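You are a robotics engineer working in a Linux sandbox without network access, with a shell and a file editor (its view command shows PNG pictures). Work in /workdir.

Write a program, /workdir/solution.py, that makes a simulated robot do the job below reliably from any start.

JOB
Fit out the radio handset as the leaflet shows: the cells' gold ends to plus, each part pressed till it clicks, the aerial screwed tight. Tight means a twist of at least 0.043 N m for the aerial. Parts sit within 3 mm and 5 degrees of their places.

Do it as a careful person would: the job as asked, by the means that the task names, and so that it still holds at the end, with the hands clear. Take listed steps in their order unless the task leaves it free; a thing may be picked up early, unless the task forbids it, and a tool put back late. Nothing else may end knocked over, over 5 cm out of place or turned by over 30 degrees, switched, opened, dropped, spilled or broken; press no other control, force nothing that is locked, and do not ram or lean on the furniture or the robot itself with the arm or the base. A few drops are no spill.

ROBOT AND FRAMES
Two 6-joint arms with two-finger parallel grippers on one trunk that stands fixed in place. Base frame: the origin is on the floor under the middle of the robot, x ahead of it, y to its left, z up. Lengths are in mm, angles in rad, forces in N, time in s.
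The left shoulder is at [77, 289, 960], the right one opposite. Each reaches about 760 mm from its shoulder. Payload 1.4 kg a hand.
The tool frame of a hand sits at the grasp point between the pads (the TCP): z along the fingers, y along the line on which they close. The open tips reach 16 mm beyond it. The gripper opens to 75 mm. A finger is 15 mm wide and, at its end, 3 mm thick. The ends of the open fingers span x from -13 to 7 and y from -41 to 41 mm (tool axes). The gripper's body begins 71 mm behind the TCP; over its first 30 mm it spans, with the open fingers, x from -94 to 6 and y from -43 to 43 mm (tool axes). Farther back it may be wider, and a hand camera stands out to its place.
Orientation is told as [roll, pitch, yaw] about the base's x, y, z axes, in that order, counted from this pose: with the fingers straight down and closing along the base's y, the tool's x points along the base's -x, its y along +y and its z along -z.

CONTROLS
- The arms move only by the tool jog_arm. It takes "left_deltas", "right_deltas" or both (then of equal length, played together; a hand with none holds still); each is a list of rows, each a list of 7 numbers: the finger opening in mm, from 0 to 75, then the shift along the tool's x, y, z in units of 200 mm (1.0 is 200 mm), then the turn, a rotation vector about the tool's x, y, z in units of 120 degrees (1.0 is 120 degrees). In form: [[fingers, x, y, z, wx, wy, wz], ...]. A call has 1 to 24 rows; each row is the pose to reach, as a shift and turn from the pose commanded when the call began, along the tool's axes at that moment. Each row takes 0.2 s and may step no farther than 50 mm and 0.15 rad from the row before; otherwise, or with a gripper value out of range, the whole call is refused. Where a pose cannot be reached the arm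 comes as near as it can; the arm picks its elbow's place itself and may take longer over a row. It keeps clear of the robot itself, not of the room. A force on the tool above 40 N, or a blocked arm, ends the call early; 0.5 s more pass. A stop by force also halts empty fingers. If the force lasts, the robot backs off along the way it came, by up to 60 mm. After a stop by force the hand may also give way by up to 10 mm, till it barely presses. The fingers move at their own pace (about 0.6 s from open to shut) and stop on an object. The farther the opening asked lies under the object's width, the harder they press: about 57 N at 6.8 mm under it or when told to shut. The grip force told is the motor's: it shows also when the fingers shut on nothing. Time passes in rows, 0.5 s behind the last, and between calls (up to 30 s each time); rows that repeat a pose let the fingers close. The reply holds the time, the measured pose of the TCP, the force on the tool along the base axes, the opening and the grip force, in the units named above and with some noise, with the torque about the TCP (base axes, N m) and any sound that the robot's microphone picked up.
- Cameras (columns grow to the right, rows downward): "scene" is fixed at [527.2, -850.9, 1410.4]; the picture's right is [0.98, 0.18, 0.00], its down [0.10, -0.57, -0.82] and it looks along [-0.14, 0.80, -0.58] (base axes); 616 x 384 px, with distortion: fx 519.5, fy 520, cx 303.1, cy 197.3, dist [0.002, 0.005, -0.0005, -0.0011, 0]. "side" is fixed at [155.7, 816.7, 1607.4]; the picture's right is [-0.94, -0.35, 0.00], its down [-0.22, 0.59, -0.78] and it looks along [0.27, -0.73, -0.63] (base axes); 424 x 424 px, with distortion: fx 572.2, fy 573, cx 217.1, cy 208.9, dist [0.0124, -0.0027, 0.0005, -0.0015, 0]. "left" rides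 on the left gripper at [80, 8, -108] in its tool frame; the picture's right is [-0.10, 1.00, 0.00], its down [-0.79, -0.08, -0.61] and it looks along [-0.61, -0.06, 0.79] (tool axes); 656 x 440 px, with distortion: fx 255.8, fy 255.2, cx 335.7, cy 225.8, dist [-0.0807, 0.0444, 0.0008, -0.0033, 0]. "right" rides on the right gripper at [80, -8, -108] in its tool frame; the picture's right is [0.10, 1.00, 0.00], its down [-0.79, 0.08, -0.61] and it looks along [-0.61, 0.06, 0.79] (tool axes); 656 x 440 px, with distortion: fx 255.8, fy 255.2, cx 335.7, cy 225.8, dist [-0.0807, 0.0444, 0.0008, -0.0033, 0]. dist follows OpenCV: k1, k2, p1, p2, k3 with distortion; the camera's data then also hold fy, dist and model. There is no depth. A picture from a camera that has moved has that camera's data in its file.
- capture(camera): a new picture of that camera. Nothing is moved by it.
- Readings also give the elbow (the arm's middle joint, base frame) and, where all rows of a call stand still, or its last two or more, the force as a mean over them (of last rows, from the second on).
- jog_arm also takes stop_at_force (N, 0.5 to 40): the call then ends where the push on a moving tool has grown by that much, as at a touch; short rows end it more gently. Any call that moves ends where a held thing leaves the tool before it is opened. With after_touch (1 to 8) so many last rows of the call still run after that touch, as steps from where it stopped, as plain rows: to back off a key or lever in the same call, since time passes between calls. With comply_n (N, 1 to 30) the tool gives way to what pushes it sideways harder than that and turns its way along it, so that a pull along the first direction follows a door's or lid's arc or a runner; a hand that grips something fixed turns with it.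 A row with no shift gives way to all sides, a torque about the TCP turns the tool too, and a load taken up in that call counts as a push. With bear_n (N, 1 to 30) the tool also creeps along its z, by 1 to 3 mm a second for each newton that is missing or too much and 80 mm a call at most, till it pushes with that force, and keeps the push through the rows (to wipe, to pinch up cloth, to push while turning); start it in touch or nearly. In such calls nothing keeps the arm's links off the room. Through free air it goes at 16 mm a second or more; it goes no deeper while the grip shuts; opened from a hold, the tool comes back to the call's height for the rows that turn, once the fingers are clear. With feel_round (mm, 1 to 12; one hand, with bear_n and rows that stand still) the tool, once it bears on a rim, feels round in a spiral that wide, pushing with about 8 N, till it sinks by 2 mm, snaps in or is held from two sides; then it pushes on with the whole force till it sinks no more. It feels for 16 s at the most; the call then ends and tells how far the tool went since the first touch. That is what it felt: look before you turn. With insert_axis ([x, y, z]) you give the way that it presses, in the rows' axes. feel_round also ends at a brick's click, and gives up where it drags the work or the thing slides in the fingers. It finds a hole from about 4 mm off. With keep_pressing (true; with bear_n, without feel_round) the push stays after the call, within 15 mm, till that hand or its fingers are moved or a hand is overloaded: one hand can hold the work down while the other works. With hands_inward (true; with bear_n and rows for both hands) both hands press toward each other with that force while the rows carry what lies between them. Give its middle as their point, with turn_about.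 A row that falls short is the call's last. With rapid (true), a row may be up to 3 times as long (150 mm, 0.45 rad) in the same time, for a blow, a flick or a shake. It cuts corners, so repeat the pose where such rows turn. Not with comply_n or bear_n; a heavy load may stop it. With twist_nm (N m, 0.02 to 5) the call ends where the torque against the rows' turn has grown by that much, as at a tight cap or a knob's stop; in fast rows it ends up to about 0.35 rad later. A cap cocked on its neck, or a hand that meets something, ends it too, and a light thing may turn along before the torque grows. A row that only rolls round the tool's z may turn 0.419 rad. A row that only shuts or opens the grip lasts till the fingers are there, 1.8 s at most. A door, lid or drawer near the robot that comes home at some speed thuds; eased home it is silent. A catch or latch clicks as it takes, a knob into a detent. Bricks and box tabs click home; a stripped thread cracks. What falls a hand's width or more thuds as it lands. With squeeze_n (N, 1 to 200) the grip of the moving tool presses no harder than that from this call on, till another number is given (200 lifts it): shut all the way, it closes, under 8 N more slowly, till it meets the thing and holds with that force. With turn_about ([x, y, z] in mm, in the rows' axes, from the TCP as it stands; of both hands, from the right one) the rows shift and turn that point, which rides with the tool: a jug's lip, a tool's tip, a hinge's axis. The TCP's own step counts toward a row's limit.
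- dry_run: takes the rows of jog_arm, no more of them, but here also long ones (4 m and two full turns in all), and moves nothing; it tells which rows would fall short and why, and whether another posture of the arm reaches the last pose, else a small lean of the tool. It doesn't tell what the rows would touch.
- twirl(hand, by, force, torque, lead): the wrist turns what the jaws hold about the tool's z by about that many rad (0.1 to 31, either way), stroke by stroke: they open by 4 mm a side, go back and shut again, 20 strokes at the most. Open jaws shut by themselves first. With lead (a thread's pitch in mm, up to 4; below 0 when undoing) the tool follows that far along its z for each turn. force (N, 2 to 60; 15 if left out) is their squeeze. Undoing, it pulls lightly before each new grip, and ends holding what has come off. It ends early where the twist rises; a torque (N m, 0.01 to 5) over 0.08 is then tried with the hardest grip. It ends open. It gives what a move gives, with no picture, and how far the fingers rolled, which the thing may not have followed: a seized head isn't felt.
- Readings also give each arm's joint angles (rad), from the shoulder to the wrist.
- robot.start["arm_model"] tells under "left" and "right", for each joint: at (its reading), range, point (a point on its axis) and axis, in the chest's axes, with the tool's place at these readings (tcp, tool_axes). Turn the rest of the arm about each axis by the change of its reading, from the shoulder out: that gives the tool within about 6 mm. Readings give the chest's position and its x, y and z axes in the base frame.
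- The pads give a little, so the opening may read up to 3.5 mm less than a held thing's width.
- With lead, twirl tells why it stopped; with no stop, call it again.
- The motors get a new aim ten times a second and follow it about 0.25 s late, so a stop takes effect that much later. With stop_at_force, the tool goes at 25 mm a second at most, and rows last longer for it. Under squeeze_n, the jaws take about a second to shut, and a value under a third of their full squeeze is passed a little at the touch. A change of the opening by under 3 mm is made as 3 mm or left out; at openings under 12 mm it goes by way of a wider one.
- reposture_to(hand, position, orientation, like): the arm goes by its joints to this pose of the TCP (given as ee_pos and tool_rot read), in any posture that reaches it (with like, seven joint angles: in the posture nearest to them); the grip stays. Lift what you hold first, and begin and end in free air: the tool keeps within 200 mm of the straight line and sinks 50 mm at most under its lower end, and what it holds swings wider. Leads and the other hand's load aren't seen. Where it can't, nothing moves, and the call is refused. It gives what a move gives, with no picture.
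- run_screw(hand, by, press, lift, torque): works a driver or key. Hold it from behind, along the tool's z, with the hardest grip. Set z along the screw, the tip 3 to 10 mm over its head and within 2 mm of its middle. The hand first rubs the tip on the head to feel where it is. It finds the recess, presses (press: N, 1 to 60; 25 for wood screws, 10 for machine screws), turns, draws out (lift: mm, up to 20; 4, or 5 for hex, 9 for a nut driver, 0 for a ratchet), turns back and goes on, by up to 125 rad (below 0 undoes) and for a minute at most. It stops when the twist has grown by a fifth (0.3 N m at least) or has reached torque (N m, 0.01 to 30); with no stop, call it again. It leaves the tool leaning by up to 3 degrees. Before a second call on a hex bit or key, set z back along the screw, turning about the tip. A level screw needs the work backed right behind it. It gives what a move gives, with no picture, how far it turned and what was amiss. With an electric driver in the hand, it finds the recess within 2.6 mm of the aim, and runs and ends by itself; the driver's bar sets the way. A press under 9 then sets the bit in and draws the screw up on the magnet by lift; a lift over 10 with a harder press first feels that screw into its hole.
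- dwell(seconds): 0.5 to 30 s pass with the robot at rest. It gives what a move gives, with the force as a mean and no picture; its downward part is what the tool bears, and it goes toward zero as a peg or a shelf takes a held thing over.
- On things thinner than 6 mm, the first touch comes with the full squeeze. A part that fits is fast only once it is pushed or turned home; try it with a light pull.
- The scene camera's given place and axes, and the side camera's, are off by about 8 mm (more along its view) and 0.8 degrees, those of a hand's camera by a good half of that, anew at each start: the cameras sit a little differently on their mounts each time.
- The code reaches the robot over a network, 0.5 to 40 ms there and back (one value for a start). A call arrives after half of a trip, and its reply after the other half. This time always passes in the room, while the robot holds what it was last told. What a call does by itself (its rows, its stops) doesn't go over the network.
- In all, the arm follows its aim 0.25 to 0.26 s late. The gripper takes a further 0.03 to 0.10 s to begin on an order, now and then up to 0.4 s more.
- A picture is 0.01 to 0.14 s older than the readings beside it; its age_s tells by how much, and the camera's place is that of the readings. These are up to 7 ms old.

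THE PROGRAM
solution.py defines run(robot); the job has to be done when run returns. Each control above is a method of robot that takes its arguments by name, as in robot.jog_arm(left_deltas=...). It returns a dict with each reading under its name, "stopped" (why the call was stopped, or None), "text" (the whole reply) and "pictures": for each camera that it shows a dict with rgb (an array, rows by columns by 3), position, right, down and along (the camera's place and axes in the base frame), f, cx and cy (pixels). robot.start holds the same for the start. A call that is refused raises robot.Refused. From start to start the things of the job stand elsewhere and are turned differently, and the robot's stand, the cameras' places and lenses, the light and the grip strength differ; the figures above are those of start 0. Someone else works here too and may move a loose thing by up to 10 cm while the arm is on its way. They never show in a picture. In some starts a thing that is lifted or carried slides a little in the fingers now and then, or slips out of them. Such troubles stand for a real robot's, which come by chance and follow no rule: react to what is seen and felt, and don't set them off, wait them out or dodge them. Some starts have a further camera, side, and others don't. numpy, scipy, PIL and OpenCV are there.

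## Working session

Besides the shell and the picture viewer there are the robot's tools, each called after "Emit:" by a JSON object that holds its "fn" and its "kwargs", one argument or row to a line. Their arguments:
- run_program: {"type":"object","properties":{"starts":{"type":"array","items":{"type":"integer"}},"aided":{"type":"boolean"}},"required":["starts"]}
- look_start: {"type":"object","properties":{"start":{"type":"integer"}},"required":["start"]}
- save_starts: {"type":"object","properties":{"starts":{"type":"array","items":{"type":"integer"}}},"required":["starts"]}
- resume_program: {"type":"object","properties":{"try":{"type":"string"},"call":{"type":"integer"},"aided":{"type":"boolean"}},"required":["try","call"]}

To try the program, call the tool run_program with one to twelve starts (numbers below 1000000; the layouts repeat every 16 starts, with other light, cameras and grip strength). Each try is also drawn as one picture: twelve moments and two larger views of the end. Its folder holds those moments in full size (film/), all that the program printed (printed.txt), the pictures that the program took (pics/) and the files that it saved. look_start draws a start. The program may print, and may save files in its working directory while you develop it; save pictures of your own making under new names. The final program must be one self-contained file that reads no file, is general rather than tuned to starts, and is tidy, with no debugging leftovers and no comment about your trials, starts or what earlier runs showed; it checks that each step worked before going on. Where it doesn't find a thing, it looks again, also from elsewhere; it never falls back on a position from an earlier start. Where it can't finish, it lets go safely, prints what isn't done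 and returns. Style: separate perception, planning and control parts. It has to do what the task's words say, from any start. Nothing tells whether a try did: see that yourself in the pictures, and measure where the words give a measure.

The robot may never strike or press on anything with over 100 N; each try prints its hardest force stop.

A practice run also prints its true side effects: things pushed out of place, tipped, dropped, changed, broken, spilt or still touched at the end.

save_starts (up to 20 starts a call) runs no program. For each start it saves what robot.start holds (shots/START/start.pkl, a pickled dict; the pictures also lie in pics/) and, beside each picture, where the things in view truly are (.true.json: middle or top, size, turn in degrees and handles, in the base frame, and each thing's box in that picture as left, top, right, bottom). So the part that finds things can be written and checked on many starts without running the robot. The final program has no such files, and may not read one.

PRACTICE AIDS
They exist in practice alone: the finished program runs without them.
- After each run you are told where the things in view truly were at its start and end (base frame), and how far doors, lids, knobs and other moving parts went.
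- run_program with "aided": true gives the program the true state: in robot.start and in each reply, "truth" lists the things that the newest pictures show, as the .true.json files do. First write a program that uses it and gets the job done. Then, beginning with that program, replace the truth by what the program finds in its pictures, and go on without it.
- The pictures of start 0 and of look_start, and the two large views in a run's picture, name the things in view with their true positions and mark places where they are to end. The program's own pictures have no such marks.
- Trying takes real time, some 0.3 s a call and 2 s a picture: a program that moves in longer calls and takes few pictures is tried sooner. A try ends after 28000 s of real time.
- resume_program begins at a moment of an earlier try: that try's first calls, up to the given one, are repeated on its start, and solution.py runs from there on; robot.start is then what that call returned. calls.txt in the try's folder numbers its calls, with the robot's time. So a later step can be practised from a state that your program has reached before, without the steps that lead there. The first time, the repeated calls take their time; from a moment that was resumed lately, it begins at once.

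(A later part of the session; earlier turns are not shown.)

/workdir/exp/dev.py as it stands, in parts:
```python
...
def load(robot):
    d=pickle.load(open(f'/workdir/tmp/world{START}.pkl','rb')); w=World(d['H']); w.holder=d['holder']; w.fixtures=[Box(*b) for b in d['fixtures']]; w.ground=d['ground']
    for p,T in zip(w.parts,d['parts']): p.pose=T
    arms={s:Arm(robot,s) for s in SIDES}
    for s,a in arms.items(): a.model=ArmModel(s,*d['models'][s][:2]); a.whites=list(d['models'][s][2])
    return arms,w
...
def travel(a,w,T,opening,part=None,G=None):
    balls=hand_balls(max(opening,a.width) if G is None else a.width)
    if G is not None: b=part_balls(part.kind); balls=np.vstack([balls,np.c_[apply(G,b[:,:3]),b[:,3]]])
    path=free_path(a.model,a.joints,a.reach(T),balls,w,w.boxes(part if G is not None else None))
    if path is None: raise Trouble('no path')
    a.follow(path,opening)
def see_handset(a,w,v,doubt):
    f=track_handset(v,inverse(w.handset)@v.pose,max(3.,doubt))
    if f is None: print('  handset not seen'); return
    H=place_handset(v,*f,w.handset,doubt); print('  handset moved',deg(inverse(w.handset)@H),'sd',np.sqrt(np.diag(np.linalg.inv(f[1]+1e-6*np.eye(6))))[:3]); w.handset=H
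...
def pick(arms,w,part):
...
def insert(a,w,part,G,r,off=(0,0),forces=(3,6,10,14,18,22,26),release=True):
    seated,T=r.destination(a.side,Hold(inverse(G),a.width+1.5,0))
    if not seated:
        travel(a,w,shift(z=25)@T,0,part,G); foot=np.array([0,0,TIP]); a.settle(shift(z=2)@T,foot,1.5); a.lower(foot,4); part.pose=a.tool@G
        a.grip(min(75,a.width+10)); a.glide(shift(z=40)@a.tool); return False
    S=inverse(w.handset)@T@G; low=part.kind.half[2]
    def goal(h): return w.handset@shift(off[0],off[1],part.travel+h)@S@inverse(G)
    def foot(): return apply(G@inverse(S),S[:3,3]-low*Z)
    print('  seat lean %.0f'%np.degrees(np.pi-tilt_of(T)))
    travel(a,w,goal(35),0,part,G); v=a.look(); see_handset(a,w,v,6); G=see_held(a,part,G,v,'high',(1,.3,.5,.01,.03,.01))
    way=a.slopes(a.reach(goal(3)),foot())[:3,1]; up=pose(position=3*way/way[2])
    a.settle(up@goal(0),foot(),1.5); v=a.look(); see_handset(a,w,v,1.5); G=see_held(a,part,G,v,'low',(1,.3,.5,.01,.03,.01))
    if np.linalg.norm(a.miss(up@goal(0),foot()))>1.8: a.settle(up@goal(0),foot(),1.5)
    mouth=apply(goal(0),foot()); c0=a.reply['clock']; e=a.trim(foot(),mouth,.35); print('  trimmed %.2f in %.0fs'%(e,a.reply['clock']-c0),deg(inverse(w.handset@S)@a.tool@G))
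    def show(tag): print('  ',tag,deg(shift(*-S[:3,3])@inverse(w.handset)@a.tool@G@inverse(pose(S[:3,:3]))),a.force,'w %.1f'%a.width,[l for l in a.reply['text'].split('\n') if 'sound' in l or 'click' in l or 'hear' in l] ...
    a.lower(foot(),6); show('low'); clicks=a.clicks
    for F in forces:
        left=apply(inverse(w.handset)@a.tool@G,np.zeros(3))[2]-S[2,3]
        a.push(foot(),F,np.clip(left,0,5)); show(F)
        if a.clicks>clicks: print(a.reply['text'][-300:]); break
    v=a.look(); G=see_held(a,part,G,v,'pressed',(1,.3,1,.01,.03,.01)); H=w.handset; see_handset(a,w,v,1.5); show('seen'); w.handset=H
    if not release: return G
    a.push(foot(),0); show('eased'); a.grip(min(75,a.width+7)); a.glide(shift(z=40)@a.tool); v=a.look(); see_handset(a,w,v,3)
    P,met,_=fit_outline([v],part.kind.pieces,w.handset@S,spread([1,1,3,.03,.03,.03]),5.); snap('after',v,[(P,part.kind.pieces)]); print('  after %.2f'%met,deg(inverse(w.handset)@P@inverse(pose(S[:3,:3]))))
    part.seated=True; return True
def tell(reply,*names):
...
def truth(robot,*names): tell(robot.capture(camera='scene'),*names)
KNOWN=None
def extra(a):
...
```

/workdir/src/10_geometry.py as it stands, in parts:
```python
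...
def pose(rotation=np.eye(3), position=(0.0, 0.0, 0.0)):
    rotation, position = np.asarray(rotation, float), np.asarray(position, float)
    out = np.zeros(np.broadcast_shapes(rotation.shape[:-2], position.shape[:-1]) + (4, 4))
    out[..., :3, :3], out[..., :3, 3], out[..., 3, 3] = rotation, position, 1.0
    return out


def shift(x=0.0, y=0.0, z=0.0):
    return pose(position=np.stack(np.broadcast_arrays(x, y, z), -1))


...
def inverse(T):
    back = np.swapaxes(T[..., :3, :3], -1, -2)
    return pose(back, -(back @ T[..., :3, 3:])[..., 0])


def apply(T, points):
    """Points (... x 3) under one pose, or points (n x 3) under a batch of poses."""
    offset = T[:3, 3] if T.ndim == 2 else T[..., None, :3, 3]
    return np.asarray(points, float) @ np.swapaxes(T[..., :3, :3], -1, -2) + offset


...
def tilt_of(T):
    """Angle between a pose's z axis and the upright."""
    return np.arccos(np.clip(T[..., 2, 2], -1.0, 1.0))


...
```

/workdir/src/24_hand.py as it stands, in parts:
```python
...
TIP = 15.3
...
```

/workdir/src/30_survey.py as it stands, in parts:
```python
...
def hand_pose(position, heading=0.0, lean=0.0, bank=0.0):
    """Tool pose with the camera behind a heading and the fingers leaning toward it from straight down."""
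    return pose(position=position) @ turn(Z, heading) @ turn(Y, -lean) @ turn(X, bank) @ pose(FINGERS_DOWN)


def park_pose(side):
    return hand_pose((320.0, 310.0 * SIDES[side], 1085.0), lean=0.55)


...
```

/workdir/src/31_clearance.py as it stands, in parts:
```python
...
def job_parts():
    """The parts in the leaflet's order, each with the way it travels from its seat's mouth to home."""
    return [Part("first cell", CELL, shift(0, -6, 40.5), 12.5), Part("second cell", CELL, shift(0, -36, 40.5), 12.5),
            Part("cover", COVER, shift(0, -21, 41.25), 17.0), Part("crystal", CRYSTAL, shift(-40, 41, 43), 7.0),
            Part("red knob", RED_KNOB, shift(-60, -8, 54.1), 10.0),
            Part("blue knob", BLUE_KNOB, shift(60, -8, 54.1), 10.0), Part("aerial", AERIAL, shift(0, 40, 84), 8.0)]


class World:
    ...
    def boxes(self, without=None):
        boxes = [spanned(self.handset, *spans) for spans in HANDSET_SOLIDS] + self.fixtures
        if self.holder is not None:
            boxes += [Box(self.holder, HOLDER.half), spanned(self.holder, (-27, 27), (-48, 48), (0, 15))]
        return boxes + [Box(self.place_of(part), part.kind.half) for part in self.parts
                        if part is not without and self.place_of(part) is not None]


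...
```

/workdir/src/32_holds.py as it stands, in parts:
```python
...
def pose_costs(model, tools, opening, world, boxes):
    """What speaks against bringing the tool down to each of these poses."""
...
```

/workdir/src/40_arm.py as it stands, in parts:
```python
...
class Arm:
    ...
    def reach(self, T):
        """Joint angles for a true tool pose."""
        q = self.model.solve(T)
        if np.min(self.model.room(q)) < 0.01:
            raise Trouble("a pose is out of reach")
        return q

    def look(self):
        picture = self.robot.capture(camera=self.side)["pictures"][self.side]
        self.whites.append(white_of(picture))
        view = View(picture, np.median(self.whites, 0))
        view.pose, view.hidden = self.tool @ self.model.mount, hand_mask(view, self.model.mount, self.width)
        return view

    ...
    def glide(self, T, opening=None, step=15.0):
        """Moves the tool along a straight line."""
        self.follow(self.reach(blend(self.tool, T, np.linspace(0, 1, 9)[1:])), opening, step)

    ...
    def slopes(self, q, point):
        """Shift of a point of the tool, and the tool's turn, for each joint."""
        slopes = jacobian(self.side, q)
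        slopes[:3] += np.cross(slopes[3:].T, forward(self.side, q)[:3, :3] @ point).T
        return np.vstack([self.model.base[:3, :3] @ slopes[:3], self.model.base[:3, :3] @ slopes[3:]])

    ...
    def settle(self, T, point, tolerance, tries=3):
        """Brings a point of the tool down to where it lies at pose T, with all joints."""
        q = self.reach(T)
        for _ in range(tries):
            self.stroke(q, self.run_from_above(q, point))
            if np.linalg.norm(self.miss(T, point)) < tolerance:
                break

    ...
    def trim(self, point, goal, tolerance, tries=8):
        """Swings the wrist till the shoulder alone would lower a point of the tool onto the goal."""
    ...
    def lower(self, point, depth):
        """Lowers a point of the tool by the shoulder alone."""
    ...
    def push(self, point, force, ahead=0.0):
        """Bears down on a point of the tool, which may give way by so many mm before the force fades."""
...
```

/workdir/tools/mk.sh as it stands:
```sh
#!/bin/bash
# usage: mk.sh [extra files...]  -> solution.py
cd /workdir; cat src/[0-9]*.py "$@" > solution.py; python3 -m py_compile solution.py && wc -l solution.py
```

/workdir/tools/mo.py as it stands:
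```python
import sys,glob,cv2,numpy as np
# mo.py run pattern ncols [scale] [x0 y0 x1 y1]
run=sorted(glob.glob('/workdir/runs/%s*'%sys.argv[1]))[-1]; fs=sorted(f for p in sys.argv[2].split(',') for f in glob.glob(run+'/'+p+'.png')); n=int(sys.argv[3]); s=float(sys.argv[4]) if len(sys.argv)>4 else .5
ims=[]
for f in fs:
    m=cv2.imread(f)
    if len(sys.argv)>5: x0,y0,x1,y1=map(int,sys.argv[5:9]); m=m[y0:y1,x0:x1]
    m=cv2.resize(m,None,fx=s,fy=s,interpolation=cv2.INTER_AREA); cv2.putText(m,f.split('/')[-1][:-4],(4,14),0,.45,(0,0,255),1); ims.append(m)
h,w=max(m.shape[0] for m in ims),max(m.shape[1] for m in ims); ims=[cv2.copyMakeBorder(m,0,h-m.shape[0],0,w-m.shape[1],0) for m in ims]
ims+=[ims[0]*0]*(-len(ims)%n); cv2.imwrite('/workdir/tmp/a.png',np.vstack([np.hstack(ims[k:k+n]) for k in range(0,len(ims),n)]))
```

View /workdir/tmp/a.png

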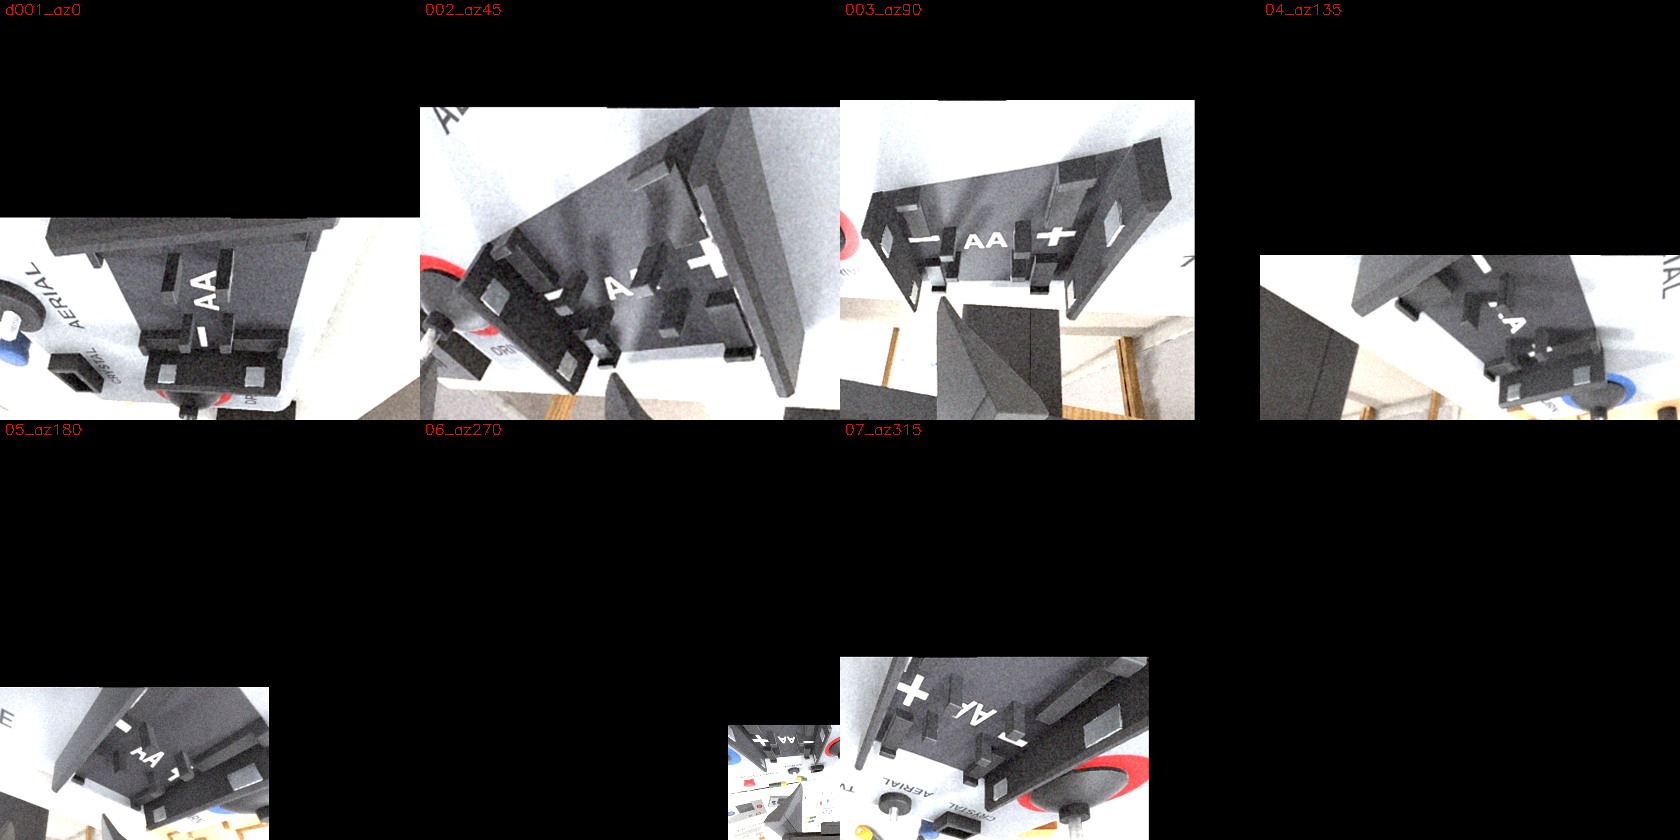

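```bash
cd /workdir && python3 - <<'E'
s=open('exp/dev.py').read()
s=s[:s.index("KNOWN=None")]+'''def away(arms,w,a):
    for o in arms.values():
        if o is not a and np.linalg.norm((o.tool-park_pose(o.side))[:3,3])>30: travel(o,w,park_pose(o.side),75)
def poke(arms,w,part,spot,forces=(3,6,10,14,18,22,26),names=(),heads=np.arange(0,360,15),prefer=None):
    hs,ls=np.meshgrid(np.radians(heads),np.radians(np.arange(-10,41,10))); Ts=hand_pose(spot,hs.ravel(),ls.ravel())@shift(-.6,0,-TIP); tip=np.array([.6,0,TIP])
    cs={s:pose_costs(a.model,w.handset@shift(z=2)@Ts,0,w,w.boxes(part))+(s!=prefer)*.5 for s,a in arms.items()}; s=min(cs,key=lambda s:cs[s].min()); a=arms[s]; L=Ts[cs[s].argmin()]; away(arms,w,a)
    print('poke',s,'lean %.0f'%np.degrees(np.pi-tilt_of(L)))
    travel(a,w,shift(z=30)@w.handset@L,0); see_handset(a,w,a.look(),4); T=w.handset@L
    way=a.slopes(a.reach(T),tip)[:3,1]; a.settle(pose(position=4*way/way[2])@T,tip,1.5); a.trim(tip,apply(T,tip),.5); a.lower(tip,5); c=a.clicks
    for F in (0,)+forces:
        a.push(tip,F,2 if F else 0); print('   ',F,apply(inverse(w.handset)@a.tool,tip),a.force,a.reply.get('heard',''))
        if a.clicks>c: break
    a.push(tip,0); print('    eased',apply(inverse(w.handset)@a.tool,tip),a.force,a.reply.get('heard',''))
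    a.glide(shift(z=30)@a.tool); truth(a.robot,*names); return a.clicks>c
'''
s=s.replace("""[l for l in a.reply['text'].split('\\n') if 'sound' in l or 'click' in l or 'hear' in l],[k for k in a.reply if 'sound' in k])""","a.reply.get('heard',''))")
s=s.replace("if a.clicks>clicks: print(a.reply['text'][-300:]); break","if a.clicks>clicks: break")
s=s.replace("part.seated=True; return True","part.seated=True; part.fitted=a.clicks>clicks; return True")
open('exp/dev.py','w').write(s)
s=open('src/31_clearance.py').read()
s=s.replace("shift(0, -6, 40.5), 12.5","shift(-0.3, -6, 41), 12.0").replace("shift(0, -36, 40.5), 12.5","shift(-0.3, -36, 41), 12.0")
open('src/31_clearance.py','w').write(s)
E
cat > exp/e3.py <<'E'
def run(robot):
    arms,w=load(robot); a=arms['right']
    for p in w.parts[:2]: p.seated=True
    w.handset=w.handset@shift(-2,-1.5,0)
    poke(arms,w,w.parts[1],(0,-36,50),names=['green'],prefer='right')
    if not poke(arms,w,w.parts[0],(-15,-6,53),names=['green'],prefer='right'): poke(arms,w,w.parts[0],(0,-6,50),names=['green'],prefer='right')
    part=w.parts[2]; a,G,r=pick(arms,w,part); insert(a,w,part,G,r); truth(robot,'cover','handset')
    if not part.fitted: poke(arms,w,part,(0,-21,56),names=['cover','handset'])
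E
tools/mk.sh exp/dev.py exp/e3.py
```

```text
1505 solution.py
```

Emit:
{"fn": "resume_program", "kwargs": {
  "try": "017_start0",
  "call": 61,
  "aided": true
}}

```text
start 0: the program ran to its end; ended at 225 s after 71 calls; force stops 0; side effects: none; picture: runs/021_start0/film.png
truly, at the start (base frame, mm): radio handset middle [512.0, -40.0, 767.0], turned -15.0 degrees; green cell middle [528.0, -178.0, 747.0], turned 19.0 degrees; green cell middle [544.0, -258.0, 747.0], turned -81.0 degrees; cell cover middle [456.0, 128.0, 752.0], turned 62.0 degrees; crystal middle [372.0, -50.0, 744.0], turned 130.0 degrees; red stick knob middle [329.0, 32.0, 750.0], turned 69.0 degrees; blue stick knob middle [362.0, 156.0, 750.0], turned 93.0 degrees; aerial middle [482.0, -198.0, 798.0], turned -77.0 degrees; yellow two-by-two sloped brick middle [405.0, -465.0, 752.0], turned 87.0 degrees; black two-by-two sloped brick middle [405.0, -375.0, 752.0], turned 94.0 degrees; red two-by-two sloped brick middle [480.0, -465.0, 752.0], turned 92.0 degrees; toy wheel middle [485.0, -561.0, 754.0], turned to 0.0 degrees (shut 0.0, open 360.0); black two-by-two sloped brick middle [480.0, -375.0, 752.0], turned 97.0 degrees; dark grey wheeled base middle [525.0, -610.0, 758.0], turned -90.0 degrees; grey two-by-four building plate middle [555.0, -465.0, 745.0], turned -82.0 degrees; toy wheel middle [565.0, -561.0, 754.0], turned to 0.0 degrees (shut 0.0, open 360.0)
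truly, at the end (base frame, mm): radio handset middle [510.0, -41.0, 767.0], turned -15.0 degrees; green cell middle [500.0, -76.0, 781.0], turned -17.0 degrees; green cell middle [508.0, -47.0, 781.0], turned -16.0 degrees; cell cover middle [504.0, -61.0, 782.0], turned -15.0 degrees; crystal middle [372.0, -50.0, 744.0], turned 130.0 degrees; red stick knob middle [329.0, 32.0, 750.0], turned 69.0 degrees; blue stick knob middle [362.0, 156.0, 750.0], turned 93.0 degrees; aerial middle [480.0, -199.0, 798.0], turned -77.0 degrees; cell holder middle [429.0, -210.0, 750.0], turned -77.0 degrees; leaflet middle [728.0, -47.0, 873.0], turned -92.0 degrees; red two-by-two sloped brick middle [555.0, -375.0, 752.0], turned -90.0 degrees; black two-by-two sloped brick middle [480.0, -375.0, 752.0], turned 97.0 degrees; black two-by-two sloped brick middle [405.0, -375.0, 752.0], turned 94.0 degrees; grey two-by-four building plate middle [555.0, -465.0, 745.0], turned -82.0 degrees
truly, parts that move: toy wheel turns from 0 (shut) to 360 (open) degrees: 0 at the start, 0 to 0 on the way, 0 at the end; toy wheel turns from 0 (shut) to 360 (open) degrees: 0 at the start, 0 to 0 on the way, 0 at the end
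poke right lean 20
  handset moved [ 0.51 -0.46  0.85 -0.05 -0.19  0.08] sd [0.58 0.73 0.18]
    0 [  0.24 -36.72  51.72] [1.3 0.5 0.2] 
    3 [  0.2  -36.95  51.42] [2.1 2.  2.5] 
    6 [ -0.65 -37.01  50.66] [-1.6 -1.6  4. ] 
    10 [ -1.35 -40.88  45.87] [-0.1 -1.6  7.8] snap
    eased [ -0.44 -40.53  47.21] [ 2.1 -0.9  3.6] 
   T green cell [501.0, -76.0, 781.0] -17.0 46 [771.0, 791.0] {}
   T green cell [509.0, -47.0, 783.0] -16.0 68 [772.0, 795.0] {}
poke right lean 20
  handset moved [ 0.32 -0.18 -0.37 -0.1  -0.11 -0.15] sd [0.51 0.71 0.23]
    0 [-15.3   -6.4   53.99] [ 0.2 -0.1  0.6] 
    3 [-15.65  -6.72  53.27] [2.5 1.8 2.8] 
    6 [-16.41  -6.74  52.64] [1.5 0.  3.9] 
    10 [-18.42  -8.43  49.93] [1.  0.3 6.4] 
    14 [-20.37  -9.76  45.23] [-0.1 -1.2 11.4] snap
    eased [-18.49  -8.69  47.4 ] [-1.6 -1.2  2.6] 
   T green cell [501.0, -76.0, 781.0] -17.0 46 [771.0, 791.0] {}
   T green cell [509.0, -47.0, 781.0] -16.0 71 [772.0, 790.0] {}
cover right lean 30 seen 1.00 [-1.95  0.05  0.68]
  miss [0.87 0.15 0.53]
  width 53.4 57.0 [-0.12 -0.04  0.07 -0.03  0.    0.15]
  held 0.56 [ 0.15  0.1  -0.06] [ 0.01 -0.08  0.14]
  seat lean 30
  handset moved [-0.59  0.79  0.32 -0.09  0.19  0.08] sd [1.91 0.71 0.82]
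  held 0.40 [2.11 0.03 3.54] [-0.17 -1.75 -0.16]
  handset moved [-0.22 -0.59 -0.54  0.02  0.03 -0.04] sd [0.65 0.44 0.29]
  held 0.05 [ 0.37 -0.07  1.02] [-0.08  4.79  0.2 ]
  trimmed 0.82 in 20s [ 1.41  1.16 20.21 -0.15 -0.44 -0.04]
   low [ 0.04 -0.24 14.08 -0.76  0.05 -0.05] [-1.3 -1.   1.7] w 53.1 
   3 [ 0.05 -0.66 13.28 -0.76  0.06 -0.16] [0.9 0.5 1.2] w 53.1 
   6 [-0.19 -0.57  6.46 -0.86  0.17 -0.1 ] [3.1 0.2 2.2] w 53.1 
   10 [-0.66 -1.32  4.34 -0.87  0.45 -0.1 ] [ 0.3 -1.4  8.3] w 53.1 
   14 [-1.34 -1.18  3.43 -0.88  0.56  0.02] [ 2.1 -0.4 14.5] w 53.1 
   18 [-2.94 -1.69  2.18 -0.99  1.07  0.03] [-0.1 -1.5 17.3] w 53.1 
   22 [-3.95 -2.85 -0.04 -0.86  1.59 -0.04] [-0.3 -1.3 22.1] w 53.1 snap
  held 0.22 [ 2.09 -0.05  3.82] [ 0.1  -1.09 -0.03]
  handset not seen
   seen [-3.95 -2.85 -0.04 -0.86  1.59 -0.04] [-0.3 -1.3 22.1] w 53.1 snap
   eased [ 1.12 -0.53  4.53 -0.18  0.59 -0.31] [-3.1 -2.1  4.3] w 53.1 
  handset moved [ 0.65  0.03  0.63 -0.22 -0.12 -0.14] sd [0.68 0.48 0.33]
  after 0.27 [  0.46 -20.99  40.74   0.94  -0.31  -0.28]
   T radio handset [510.0, -41.0, 767.0] -15.0 0 [740.0, 794.0] {}
   T cell cover [504.0, -61.0, 782.0] -15.0 0 [770.0, 793.0] {}
```

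```bash
cd /workdir && cat runs/021_start0/printed.txt;  python3 tools/mo.py 021 'd0*' 3 0.7 280 60 1080 640
```

```text
poke right lean 20
  handset moved [ 0.51 -0.46  0.85 -0.05 -0.19  0.08] sd [0.58 0.73 0.18]
    0 [  0.24 -36.72  51.72] [1.3 0.5 0.2] 
    3 [  0.2  -36.95  51.42] [2.1 2.  2.5] 
    6 [ -0.65 -37.01  50.66] [-1.6 -1.6  4. ] 
    10 [ -1.35 -40.88  45.87] [-0.1 -1.6  7.8] snap
    eased [ -0.44 -40.53  47.21] [ 2.1 -0.9  3.6] 
   T green cell [501.0, -76.0, 781.0] -17.0 46 [771.0, 791.0] {}
   T green cell [509.0, -47.0, 783.0] -16.0 68 [772.0, 795.0] {}
poke right lean 20
  handset moved [ 0.32 -0.18 -0.37 -0.1  -0.11 -0.15] sd [0.51 0.71 0.23]
    0 [-15.3   -6.4   53.99] [ 0.2 -0.1  0.6] 
    3 [-15.65  -6.72  53.27] [2.5 1.8 2.8] 
    6 [-16.41  -6.74  52.64] [1.5 0.  3.9] 
    10 [-18.42  -8.43  49.93] [1.  0.3 6.4] 
    14 [-20.37  -9.76  45.23] [-0.1 -1.2 11.4] snap
    eased [-18.49  -8.69  47.4 ] [-1.6 -1.2  2.6] 
   T green cell [501.0, -76.0, 781.0] -17.0 46 [771.0, 791.0] {}
   T green cell [509.0, -47.0, 781.0] -16.0 71 [772.0, 790.0] {}
cover right lean 30 seen 1.00 [-1.95  0.05  0.68]
  miss [0.87 0.15 0.53]
  width 53.4 57.0 [-0.12 -0.04  0.07 -0.03  0.    0.15]
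  held 0.56 [ 0.15  0.1  -0.06] [ 0.01 -0.08  0.14]
  seat lean 30
  handset moved [-0.59  0.79  0.32 -0.09  0.19  0.08] sd [1.91 0.71 0.82]
  held 0.40 [2.11 0.03 3.54] [-0.17 -1.75 -0.16]
  handset moved [-0.22 -0.59 -0.54  0.02  0.03 -0.04] sd [0.65 0.44 0.29]
  held 0.05 [ 0.37 -0.07  1.02] [-0.08  4.79  0.2 ]
  trimmed 0.82 in 20s [ 1.41  1.16 20.21 -0.15 -0.44 -0.04]
   low [ 0.04 -0.24 14.08 -0.76  0.05 -0.05] [-1.3 -1.   1.7] w 53.1 
   3 [ 0.05 -0.66 13.28 -0.76  0.06 -0.16] [0.9 0.5 1.2] w 53.1 
   6 [-0.19 -0.57  6.46 -0.86  0.17 -0.1 ] [3.1 0.2 2.2] w 53.1 
   10 [-0.66 -1.32  4.34 -0.87  0.45 -0.1 ] [ 0.3 -1.4  8.3] w 53.1 
   14 [-1.34 -1.18  3.43 -0.88  0.56  0.02] [ 2.1 -0.4 14.5] w 53.1 
   18 [-2.94 -1.69  2.18 -0.99  1.07  0.03] [-0.1 -1.5 17.3] w 53.1 
   22 [-3.95 -2.85 -0.04 -0.86  1.59 -0.04] [-0.3 -1.3 22.1] w 53.1 snap
  held 0.22 [ 2.09 -0.05  3.82] [ 0.1  -1.09 -0.03]
  handset not seen
   seen [-3.95 -2.85 -0.04 -0.86  1.59 -0.04] [-0.3 -1.3 22.1] w 53.1 snap
   eased [ 1.12 -0.53  4.53 -0.18  0.59 -0.31] [-3.1 -2.1  4.3] w 53.1 
  handset moved [ 0.65  0.03  0.63 -0.22 -0.12 -0.14] sd [0.68 0.48 0.33]
  after 0.27 [  0.46 -20.99  40.74   0.94  -0.31  -0.28]
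   T radio handset [510.0, -41.0, 767.0] -15.0 0 [740.0, 794.0] {}
   T cell cover [504.0, -61.0, 782.0] -15.0 0 [770.0, 793.0] {}
```

View /workdir/tmp/a.png

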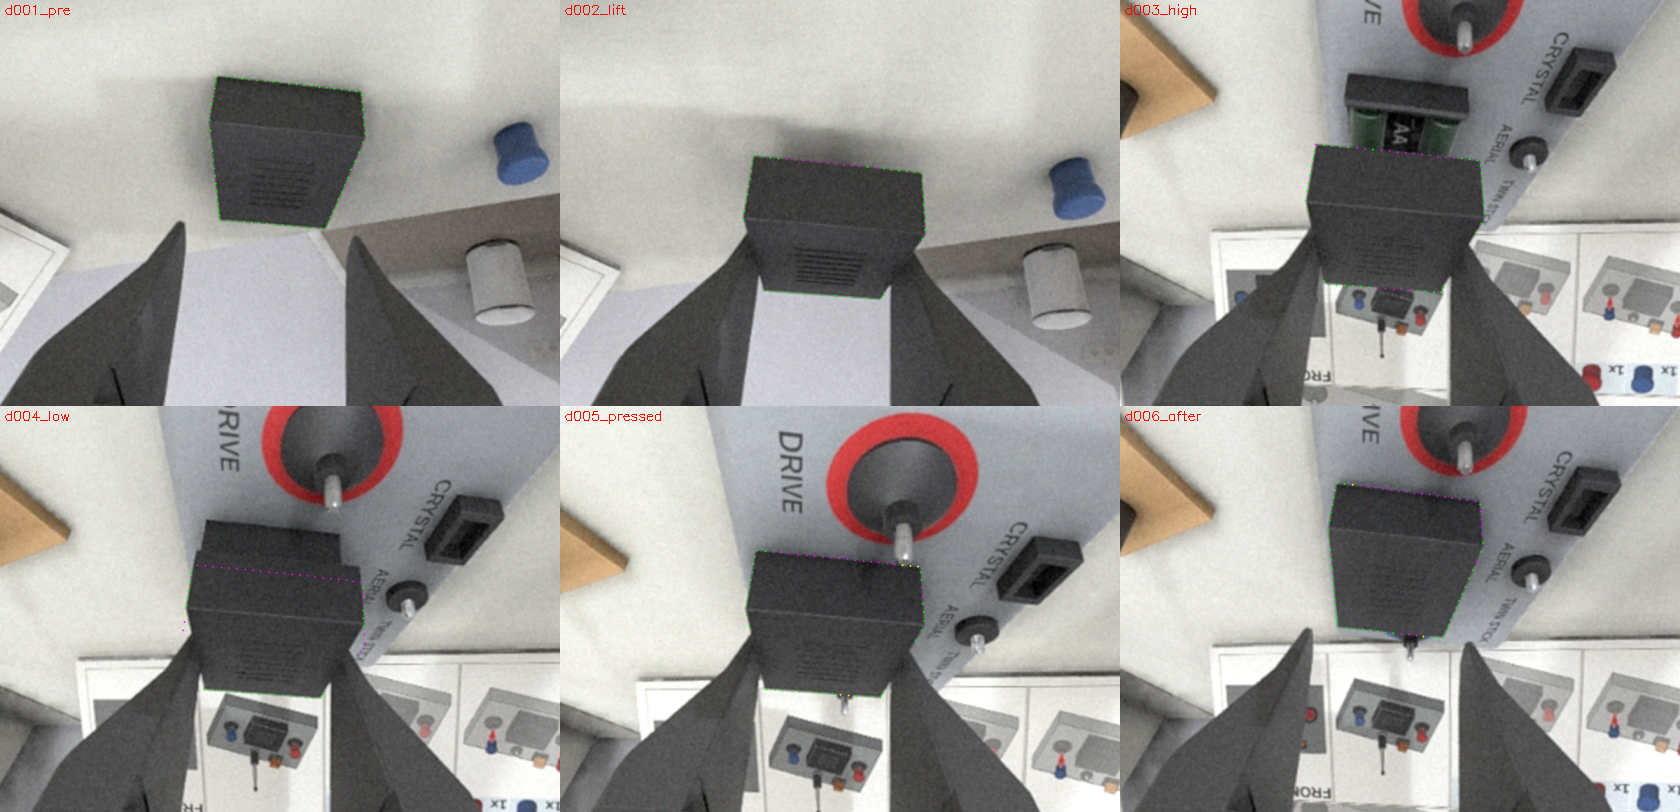

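```bash
cd /workdir && tail -n 2 runs/021_start0/calls.txt; cat > exp/e3.py <<'E'
def run(robot):
    arms,w=load(robot); a=arms['right']
    for p in w.parts[:3]: p.seated=True
    w.handset=w.handset@shift(-1.5,-1.5,0)
    for part in w.parts[3:6]:
        a,G,r=pick(arms,w,part); insert(a,w,part,G,r); n=part.name.split()[0]; truth(robot,n+' stick' if 'knob' in part.name else n,'handset')
        if not part.fitted: poke(arms,w,part,part.seat[:3,3]+(part.kind.half[2]+3)*Z,names=[n,'handset'])
E
tools/mk.sh exp/dev.py exp/e3.py
```

```text
131 225.0 s capture
132 225.1 s capture
1504 solution.py
```

Emit:
{"fn": "resume_program", "kwargs": {
  "try": "021_start0",
  "call": 132,
  "aided": true
}}

```text
start 0: the program ran to its end; ended at 417 s after 114 calls; force stops 0; side effects: none; picture: runs/022_start0/film.png
truly, at the start (base frame, mm): radio handset middle [512.0, -40.0, 767.0], turned -15.0 degrees; green cell middle [528.0, -178.0, 747.0], turned 19.0 degrees; green cell middle [544.0, -258.0, 747.0], turned -81.0 degrees; cell cover middle [456.0, 128.0, 752.0], turned 62.0 degrees; crystal middle [372.0, -50.0, 744.0], turned 130.0 degrees; red stick knob middle [329.0, 32.0, 750.0], turned 69.0 degrees; blue stick knob middle [362.0, 156.0, 750.0], turned 93.0 degrees; aerial middle [482.0, -198.0, 798.0], turned -77.0 degrees; yellow two-by-two sloped brick middle [405.0, -465.0, 752.0], turned 87.0 degrees; black two-by-two sloped brick middle [405.0, -375.0, 752.0], turned 94.0 degrees; red two-by-two sloped brick middle [480.0, -465.0, 752.0], turned 92.0 degrees; toy wheel middle [485.0, -561.0, 754.0], turned to 0.0 degrees (shut 0.0, open 360.0); black two-by-two sloped brick middle [480.0, -375.0, 752.0], turned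 97.0 degrees; dark grey wheeled base middle [525.0, -610.0, 758.0], turned -90.0 degrees; grey two-by-four building plate middle [555.0, -465.0, 745.0], turned -82.0 degrees; toy wheel middle [565.0, -561.0, 754.0], turned to 0.0 degrees (shut 0.0, open 360.0)
truly, at the end (base frame, mm): radio handset middle [509.0, -41.0, 767.0], turned -16.0 degrees; green cell middle [499.0, -76.0, 781.0], turned -17.0 degrees; cell cover middle [503.0, -61.0, 782.0], turned -16.0 degrees; crystal middle [481.0, 9.0, 782.0], turned 164.0 degrees; red stick knob middle [449.0, -33.0, 794.0], turned 20.0 degrees; blue stick knob middle [564.0, -65.0, 795.0], turned 47.0 degrees; aerial middle [480.0, -199.0, 798.0], turned -77.0 degrees; leaflet middle [728.0, -47.0, 873.0], turned -92.0 degrees; cell holder middle [429.0, -210.0, 750.0], turned -77.0 degrees; red two-by-two sloped brick middle [555.0, -375.0, 752.0], turned -90.0 degrees; black two-by-two sloped brick middle [480.0, -375.0, 752.0], turned 97.0 degrees; black two-by-two sloped brick middle [405.0, -375.0, 752.0], turned 94.0 degrees
truly, parts that move: toy wheel turns from 0 (shut) to 360 (open) degrees: 0 at the start, 0 to 0 on the way, 0 at the end; toy wheel turns from 0 (shut) to 360 (open) degrees: 0 at the start, 0 to 0 on the way, 0 at the end

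   eased [-0.11 -0.06  0.31 -0.28  2.1   0.15] [-2.9 -1.3  0.8] w 16.1 
  handset moved [ 1.14 -0.19  0.98 -0.01 -0.13  0.05] sd [2.07 0.97 0.56]
  after 0.67 [-60.84  -8.27  54.54   0.41   0.7   -0.01]
   T radio handset [508.0, -41.0, 767.0] -16.0 0 [740.0, 794.0] {}
   T red stick knob [449.0, -33.0, 794.0] 20.0 0 [784.0, 804.0] {}
blue knob right lean 30 seen 1.00 [-1.48  0.29 -0.15]
  miss [-3.96 -3.11 -5.36]
  width 16.3 57.1 [-0.12 -0.05  0.07 -0.05  0.05 -0.1 ]
  held 0.53 [0.16 0.02 0.  ] [-0.    0.21  0.  ]
  seat lean 29
  handset moved [ 1.75 -1.67 -0.04  0.03  0.11 -0.18] sd [0.96 0.54 0.28]
  held 0.50 [0.14 0.08 0.02] [ 0.02 -0.39 -0.03]
  handset moved [-2.39  1.47 -0.72  0.01 -0.    0.24] sd [0.82 0.45 0.23]
  held 0.53 [-0.2  -0.09 -0.01] [-0.   -0.11  0.  ]
  trimmed 0.23 in 0s [ 0.47  0.52 13.08 -0.04 -0.17  0.09]
   low [-1.24 -0.94  9.07 -0.4   0.19  0.09] [1.4 0.  0.9] w 16.3 
   3 [-1.52 -1.03  8.98 -0.43  0.08  0.09] [3.4 1.  6.1] w 16.3 
   6 [-1.89 -0.81  8.4  -0.35 -0.    0.15] [ 1.8  1.4 10. ] w 16.3 
   10 [-2.57 -1.43  7.56 -0.51  0.08  0.23] [ 0.5  0.3 11.8] w 16.3 
   14 [-4.04 -1.4   6.49 -0.43 -0.    0.35] [ 1.4  0.1 17.7] w 16.3 
   18 [-5.11 -2.88  5.2  -0.68  0.31  0.26] [-2.4 -0.8 18.6] w 16.3 
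   22 [-6.95 -4.57  2.35 -0.88  0.51  0.26] [ 1.8 -0.1 24.1] w 16.3 
   26 [-9.   -5.64 -3.42 -1.41  1.03  0.31] [-1.5 -0.9 25.2] w 16.3 
  held 0.53 [0.07 0.07 0.03] [-0.01 -0.23 -0.  ]
  handset not seen
   seen [-9.08 -5.63 -3.49 -1.25  0.87  0.31] [-1.5 -0.9 25.2] w 16.3 
   eased [-2.47  0.37  9.2   0.3  -0.72  0.36] [-2.9 -1.5  5.8] w 16.3 
  handset moved [ 1.69 -0.63  0.66 -0.01  0.06 -0.12] sd [1.05 0.58 0.28]
  after 0.71 [59.9  -6.46 55.46  0.83 -6.33 -0.12]
   T radio handset [508.0, -41.0, 767.0] -16.0 0 [740.0, 794.0] {}
   T blue stick knob [561.0, -66.0, 800.0] 55.0 23 [786.0, 814.0] {}
poke right lean 30
  handset moved [ 0.66 -0.18 -0.18  0.11  0.01 -0.26] sd [1.21 0.61 0.34]
    0 [60.46 -7.72 69.1 ] [0.2 0.6 0.1] 
    3 [59.93 -7.69 68.19] [4.9 1.3 4.6] 
    6 [59.11 -7.92 67.25] [1.5 0.2 7.9] 
    10 [ 57.94 -10.22  65.83] [ 3.2  1.4 11.1] 
    14 [ 57.2  -11.72  64.51] [ 1.8  0.9 14.5] 
    18 [ 55.86 -12.22  63.08] [-1.1 -0.3 18.5] 
    22 [ 54.22 -14.01  60.48] [ 1.4  1.  21.6] 
    26 [ 52.45 -15.48  54.44] [-0.6 -0.5 24.6] 
    eased [60.14 -9.76 67.51] [1.9 1.4 5.7] 
   T radio handset [509.0, -41.0, 767.0] -16.0 0 [740.0, 794.0] {}
   T blue stick knob [564.0, -65.0, 795.0] 47.0 0 [785.0, 805.0] {}
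```

```bash
cd /workdir && python3 tools/mo.py 022 'd0*' 6 0.56 420 130 920 600; head -n 22 runs/022_start0/printed.txt; tail -n 1 runs/022_start0/calls.txt
```

```text
crystal left lean 38 seen 0.94 [ 0.14  0.82 -0.32]
  miss [-0.55 -1.5   1.23]
  width 14.7 57.3 [ 0.13  0.56  0.06 -0.09 -0.12  0.18]
  held 1.00 [-0.48 -0.    0.02] [ 0.02  2.34 -0.04]
  seat lean 50
  handset moved [-1.7   0.47  0.49  0.06  0.16 -0.6 ] sd [0.88 1.14 0.4 ]
  held 0.00 [0. 0. 0.] [0. 0. 0.]
  handset moved [ 0.66 -0.06  0.59 -0.07 -0.05  0.13] sd [0.63 0.8  0.32]
  held 0.92 [-0.38 -0.   -0.16] [-0.07 -3.26  0.1 ]
  trimmed 0.26 in 5s [ -2.25  -0.65 -13.99  -2.13  -0.54   0.04]
   low [-0.36 -0.47  4.13  2.15  0.35 -0.15] [-6.7  0.1  2. ] w 14.7 
   3 [-1.12  1.2  -1.43  3.35  0.49 -0.23] [-3.2 -0.4  1.8] w 14.7 
   6 [-1.18  2.47 -3.65  4.09  0.53 -0.13] [-4.6  0.2  4.4] w 14.7 
   10 [-1.66  2.34 -5.19  4.44  0.48 -0.14] [-2.1 -0.6  7.8] w 14.7 
   14 [-1.6   2.25 -6.73  4.79  0.32 -0.18] [ 1.3  0.4 12.1] w 14.7 snap
  held 0.00 [0. 0. 0.] [0. 0. 0.]
  handset not seen
   seen [-1.6   2.25 -6.73  4.79  0.32 -0.18] [ 1.3  0.4 12.1] w 14.7 snap
   eased [-0.5  -0.41 -2.86  3.77  0.19 -0.37] [-2.   1.4  1.3] w 14.7 
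  handset moved [-0.34 -0.12 -0.45  0.05  0.04 -0.01] sd [0.81 1.06 0.39]
  after 1.00 [-40.33  40.45  40.87  -4.2   -0.45   1.16]
   T radio handset [508.0, -41.0, 767.0] -16.0 0 [740.0, 794.0] {}
246 416.7 s capture
```

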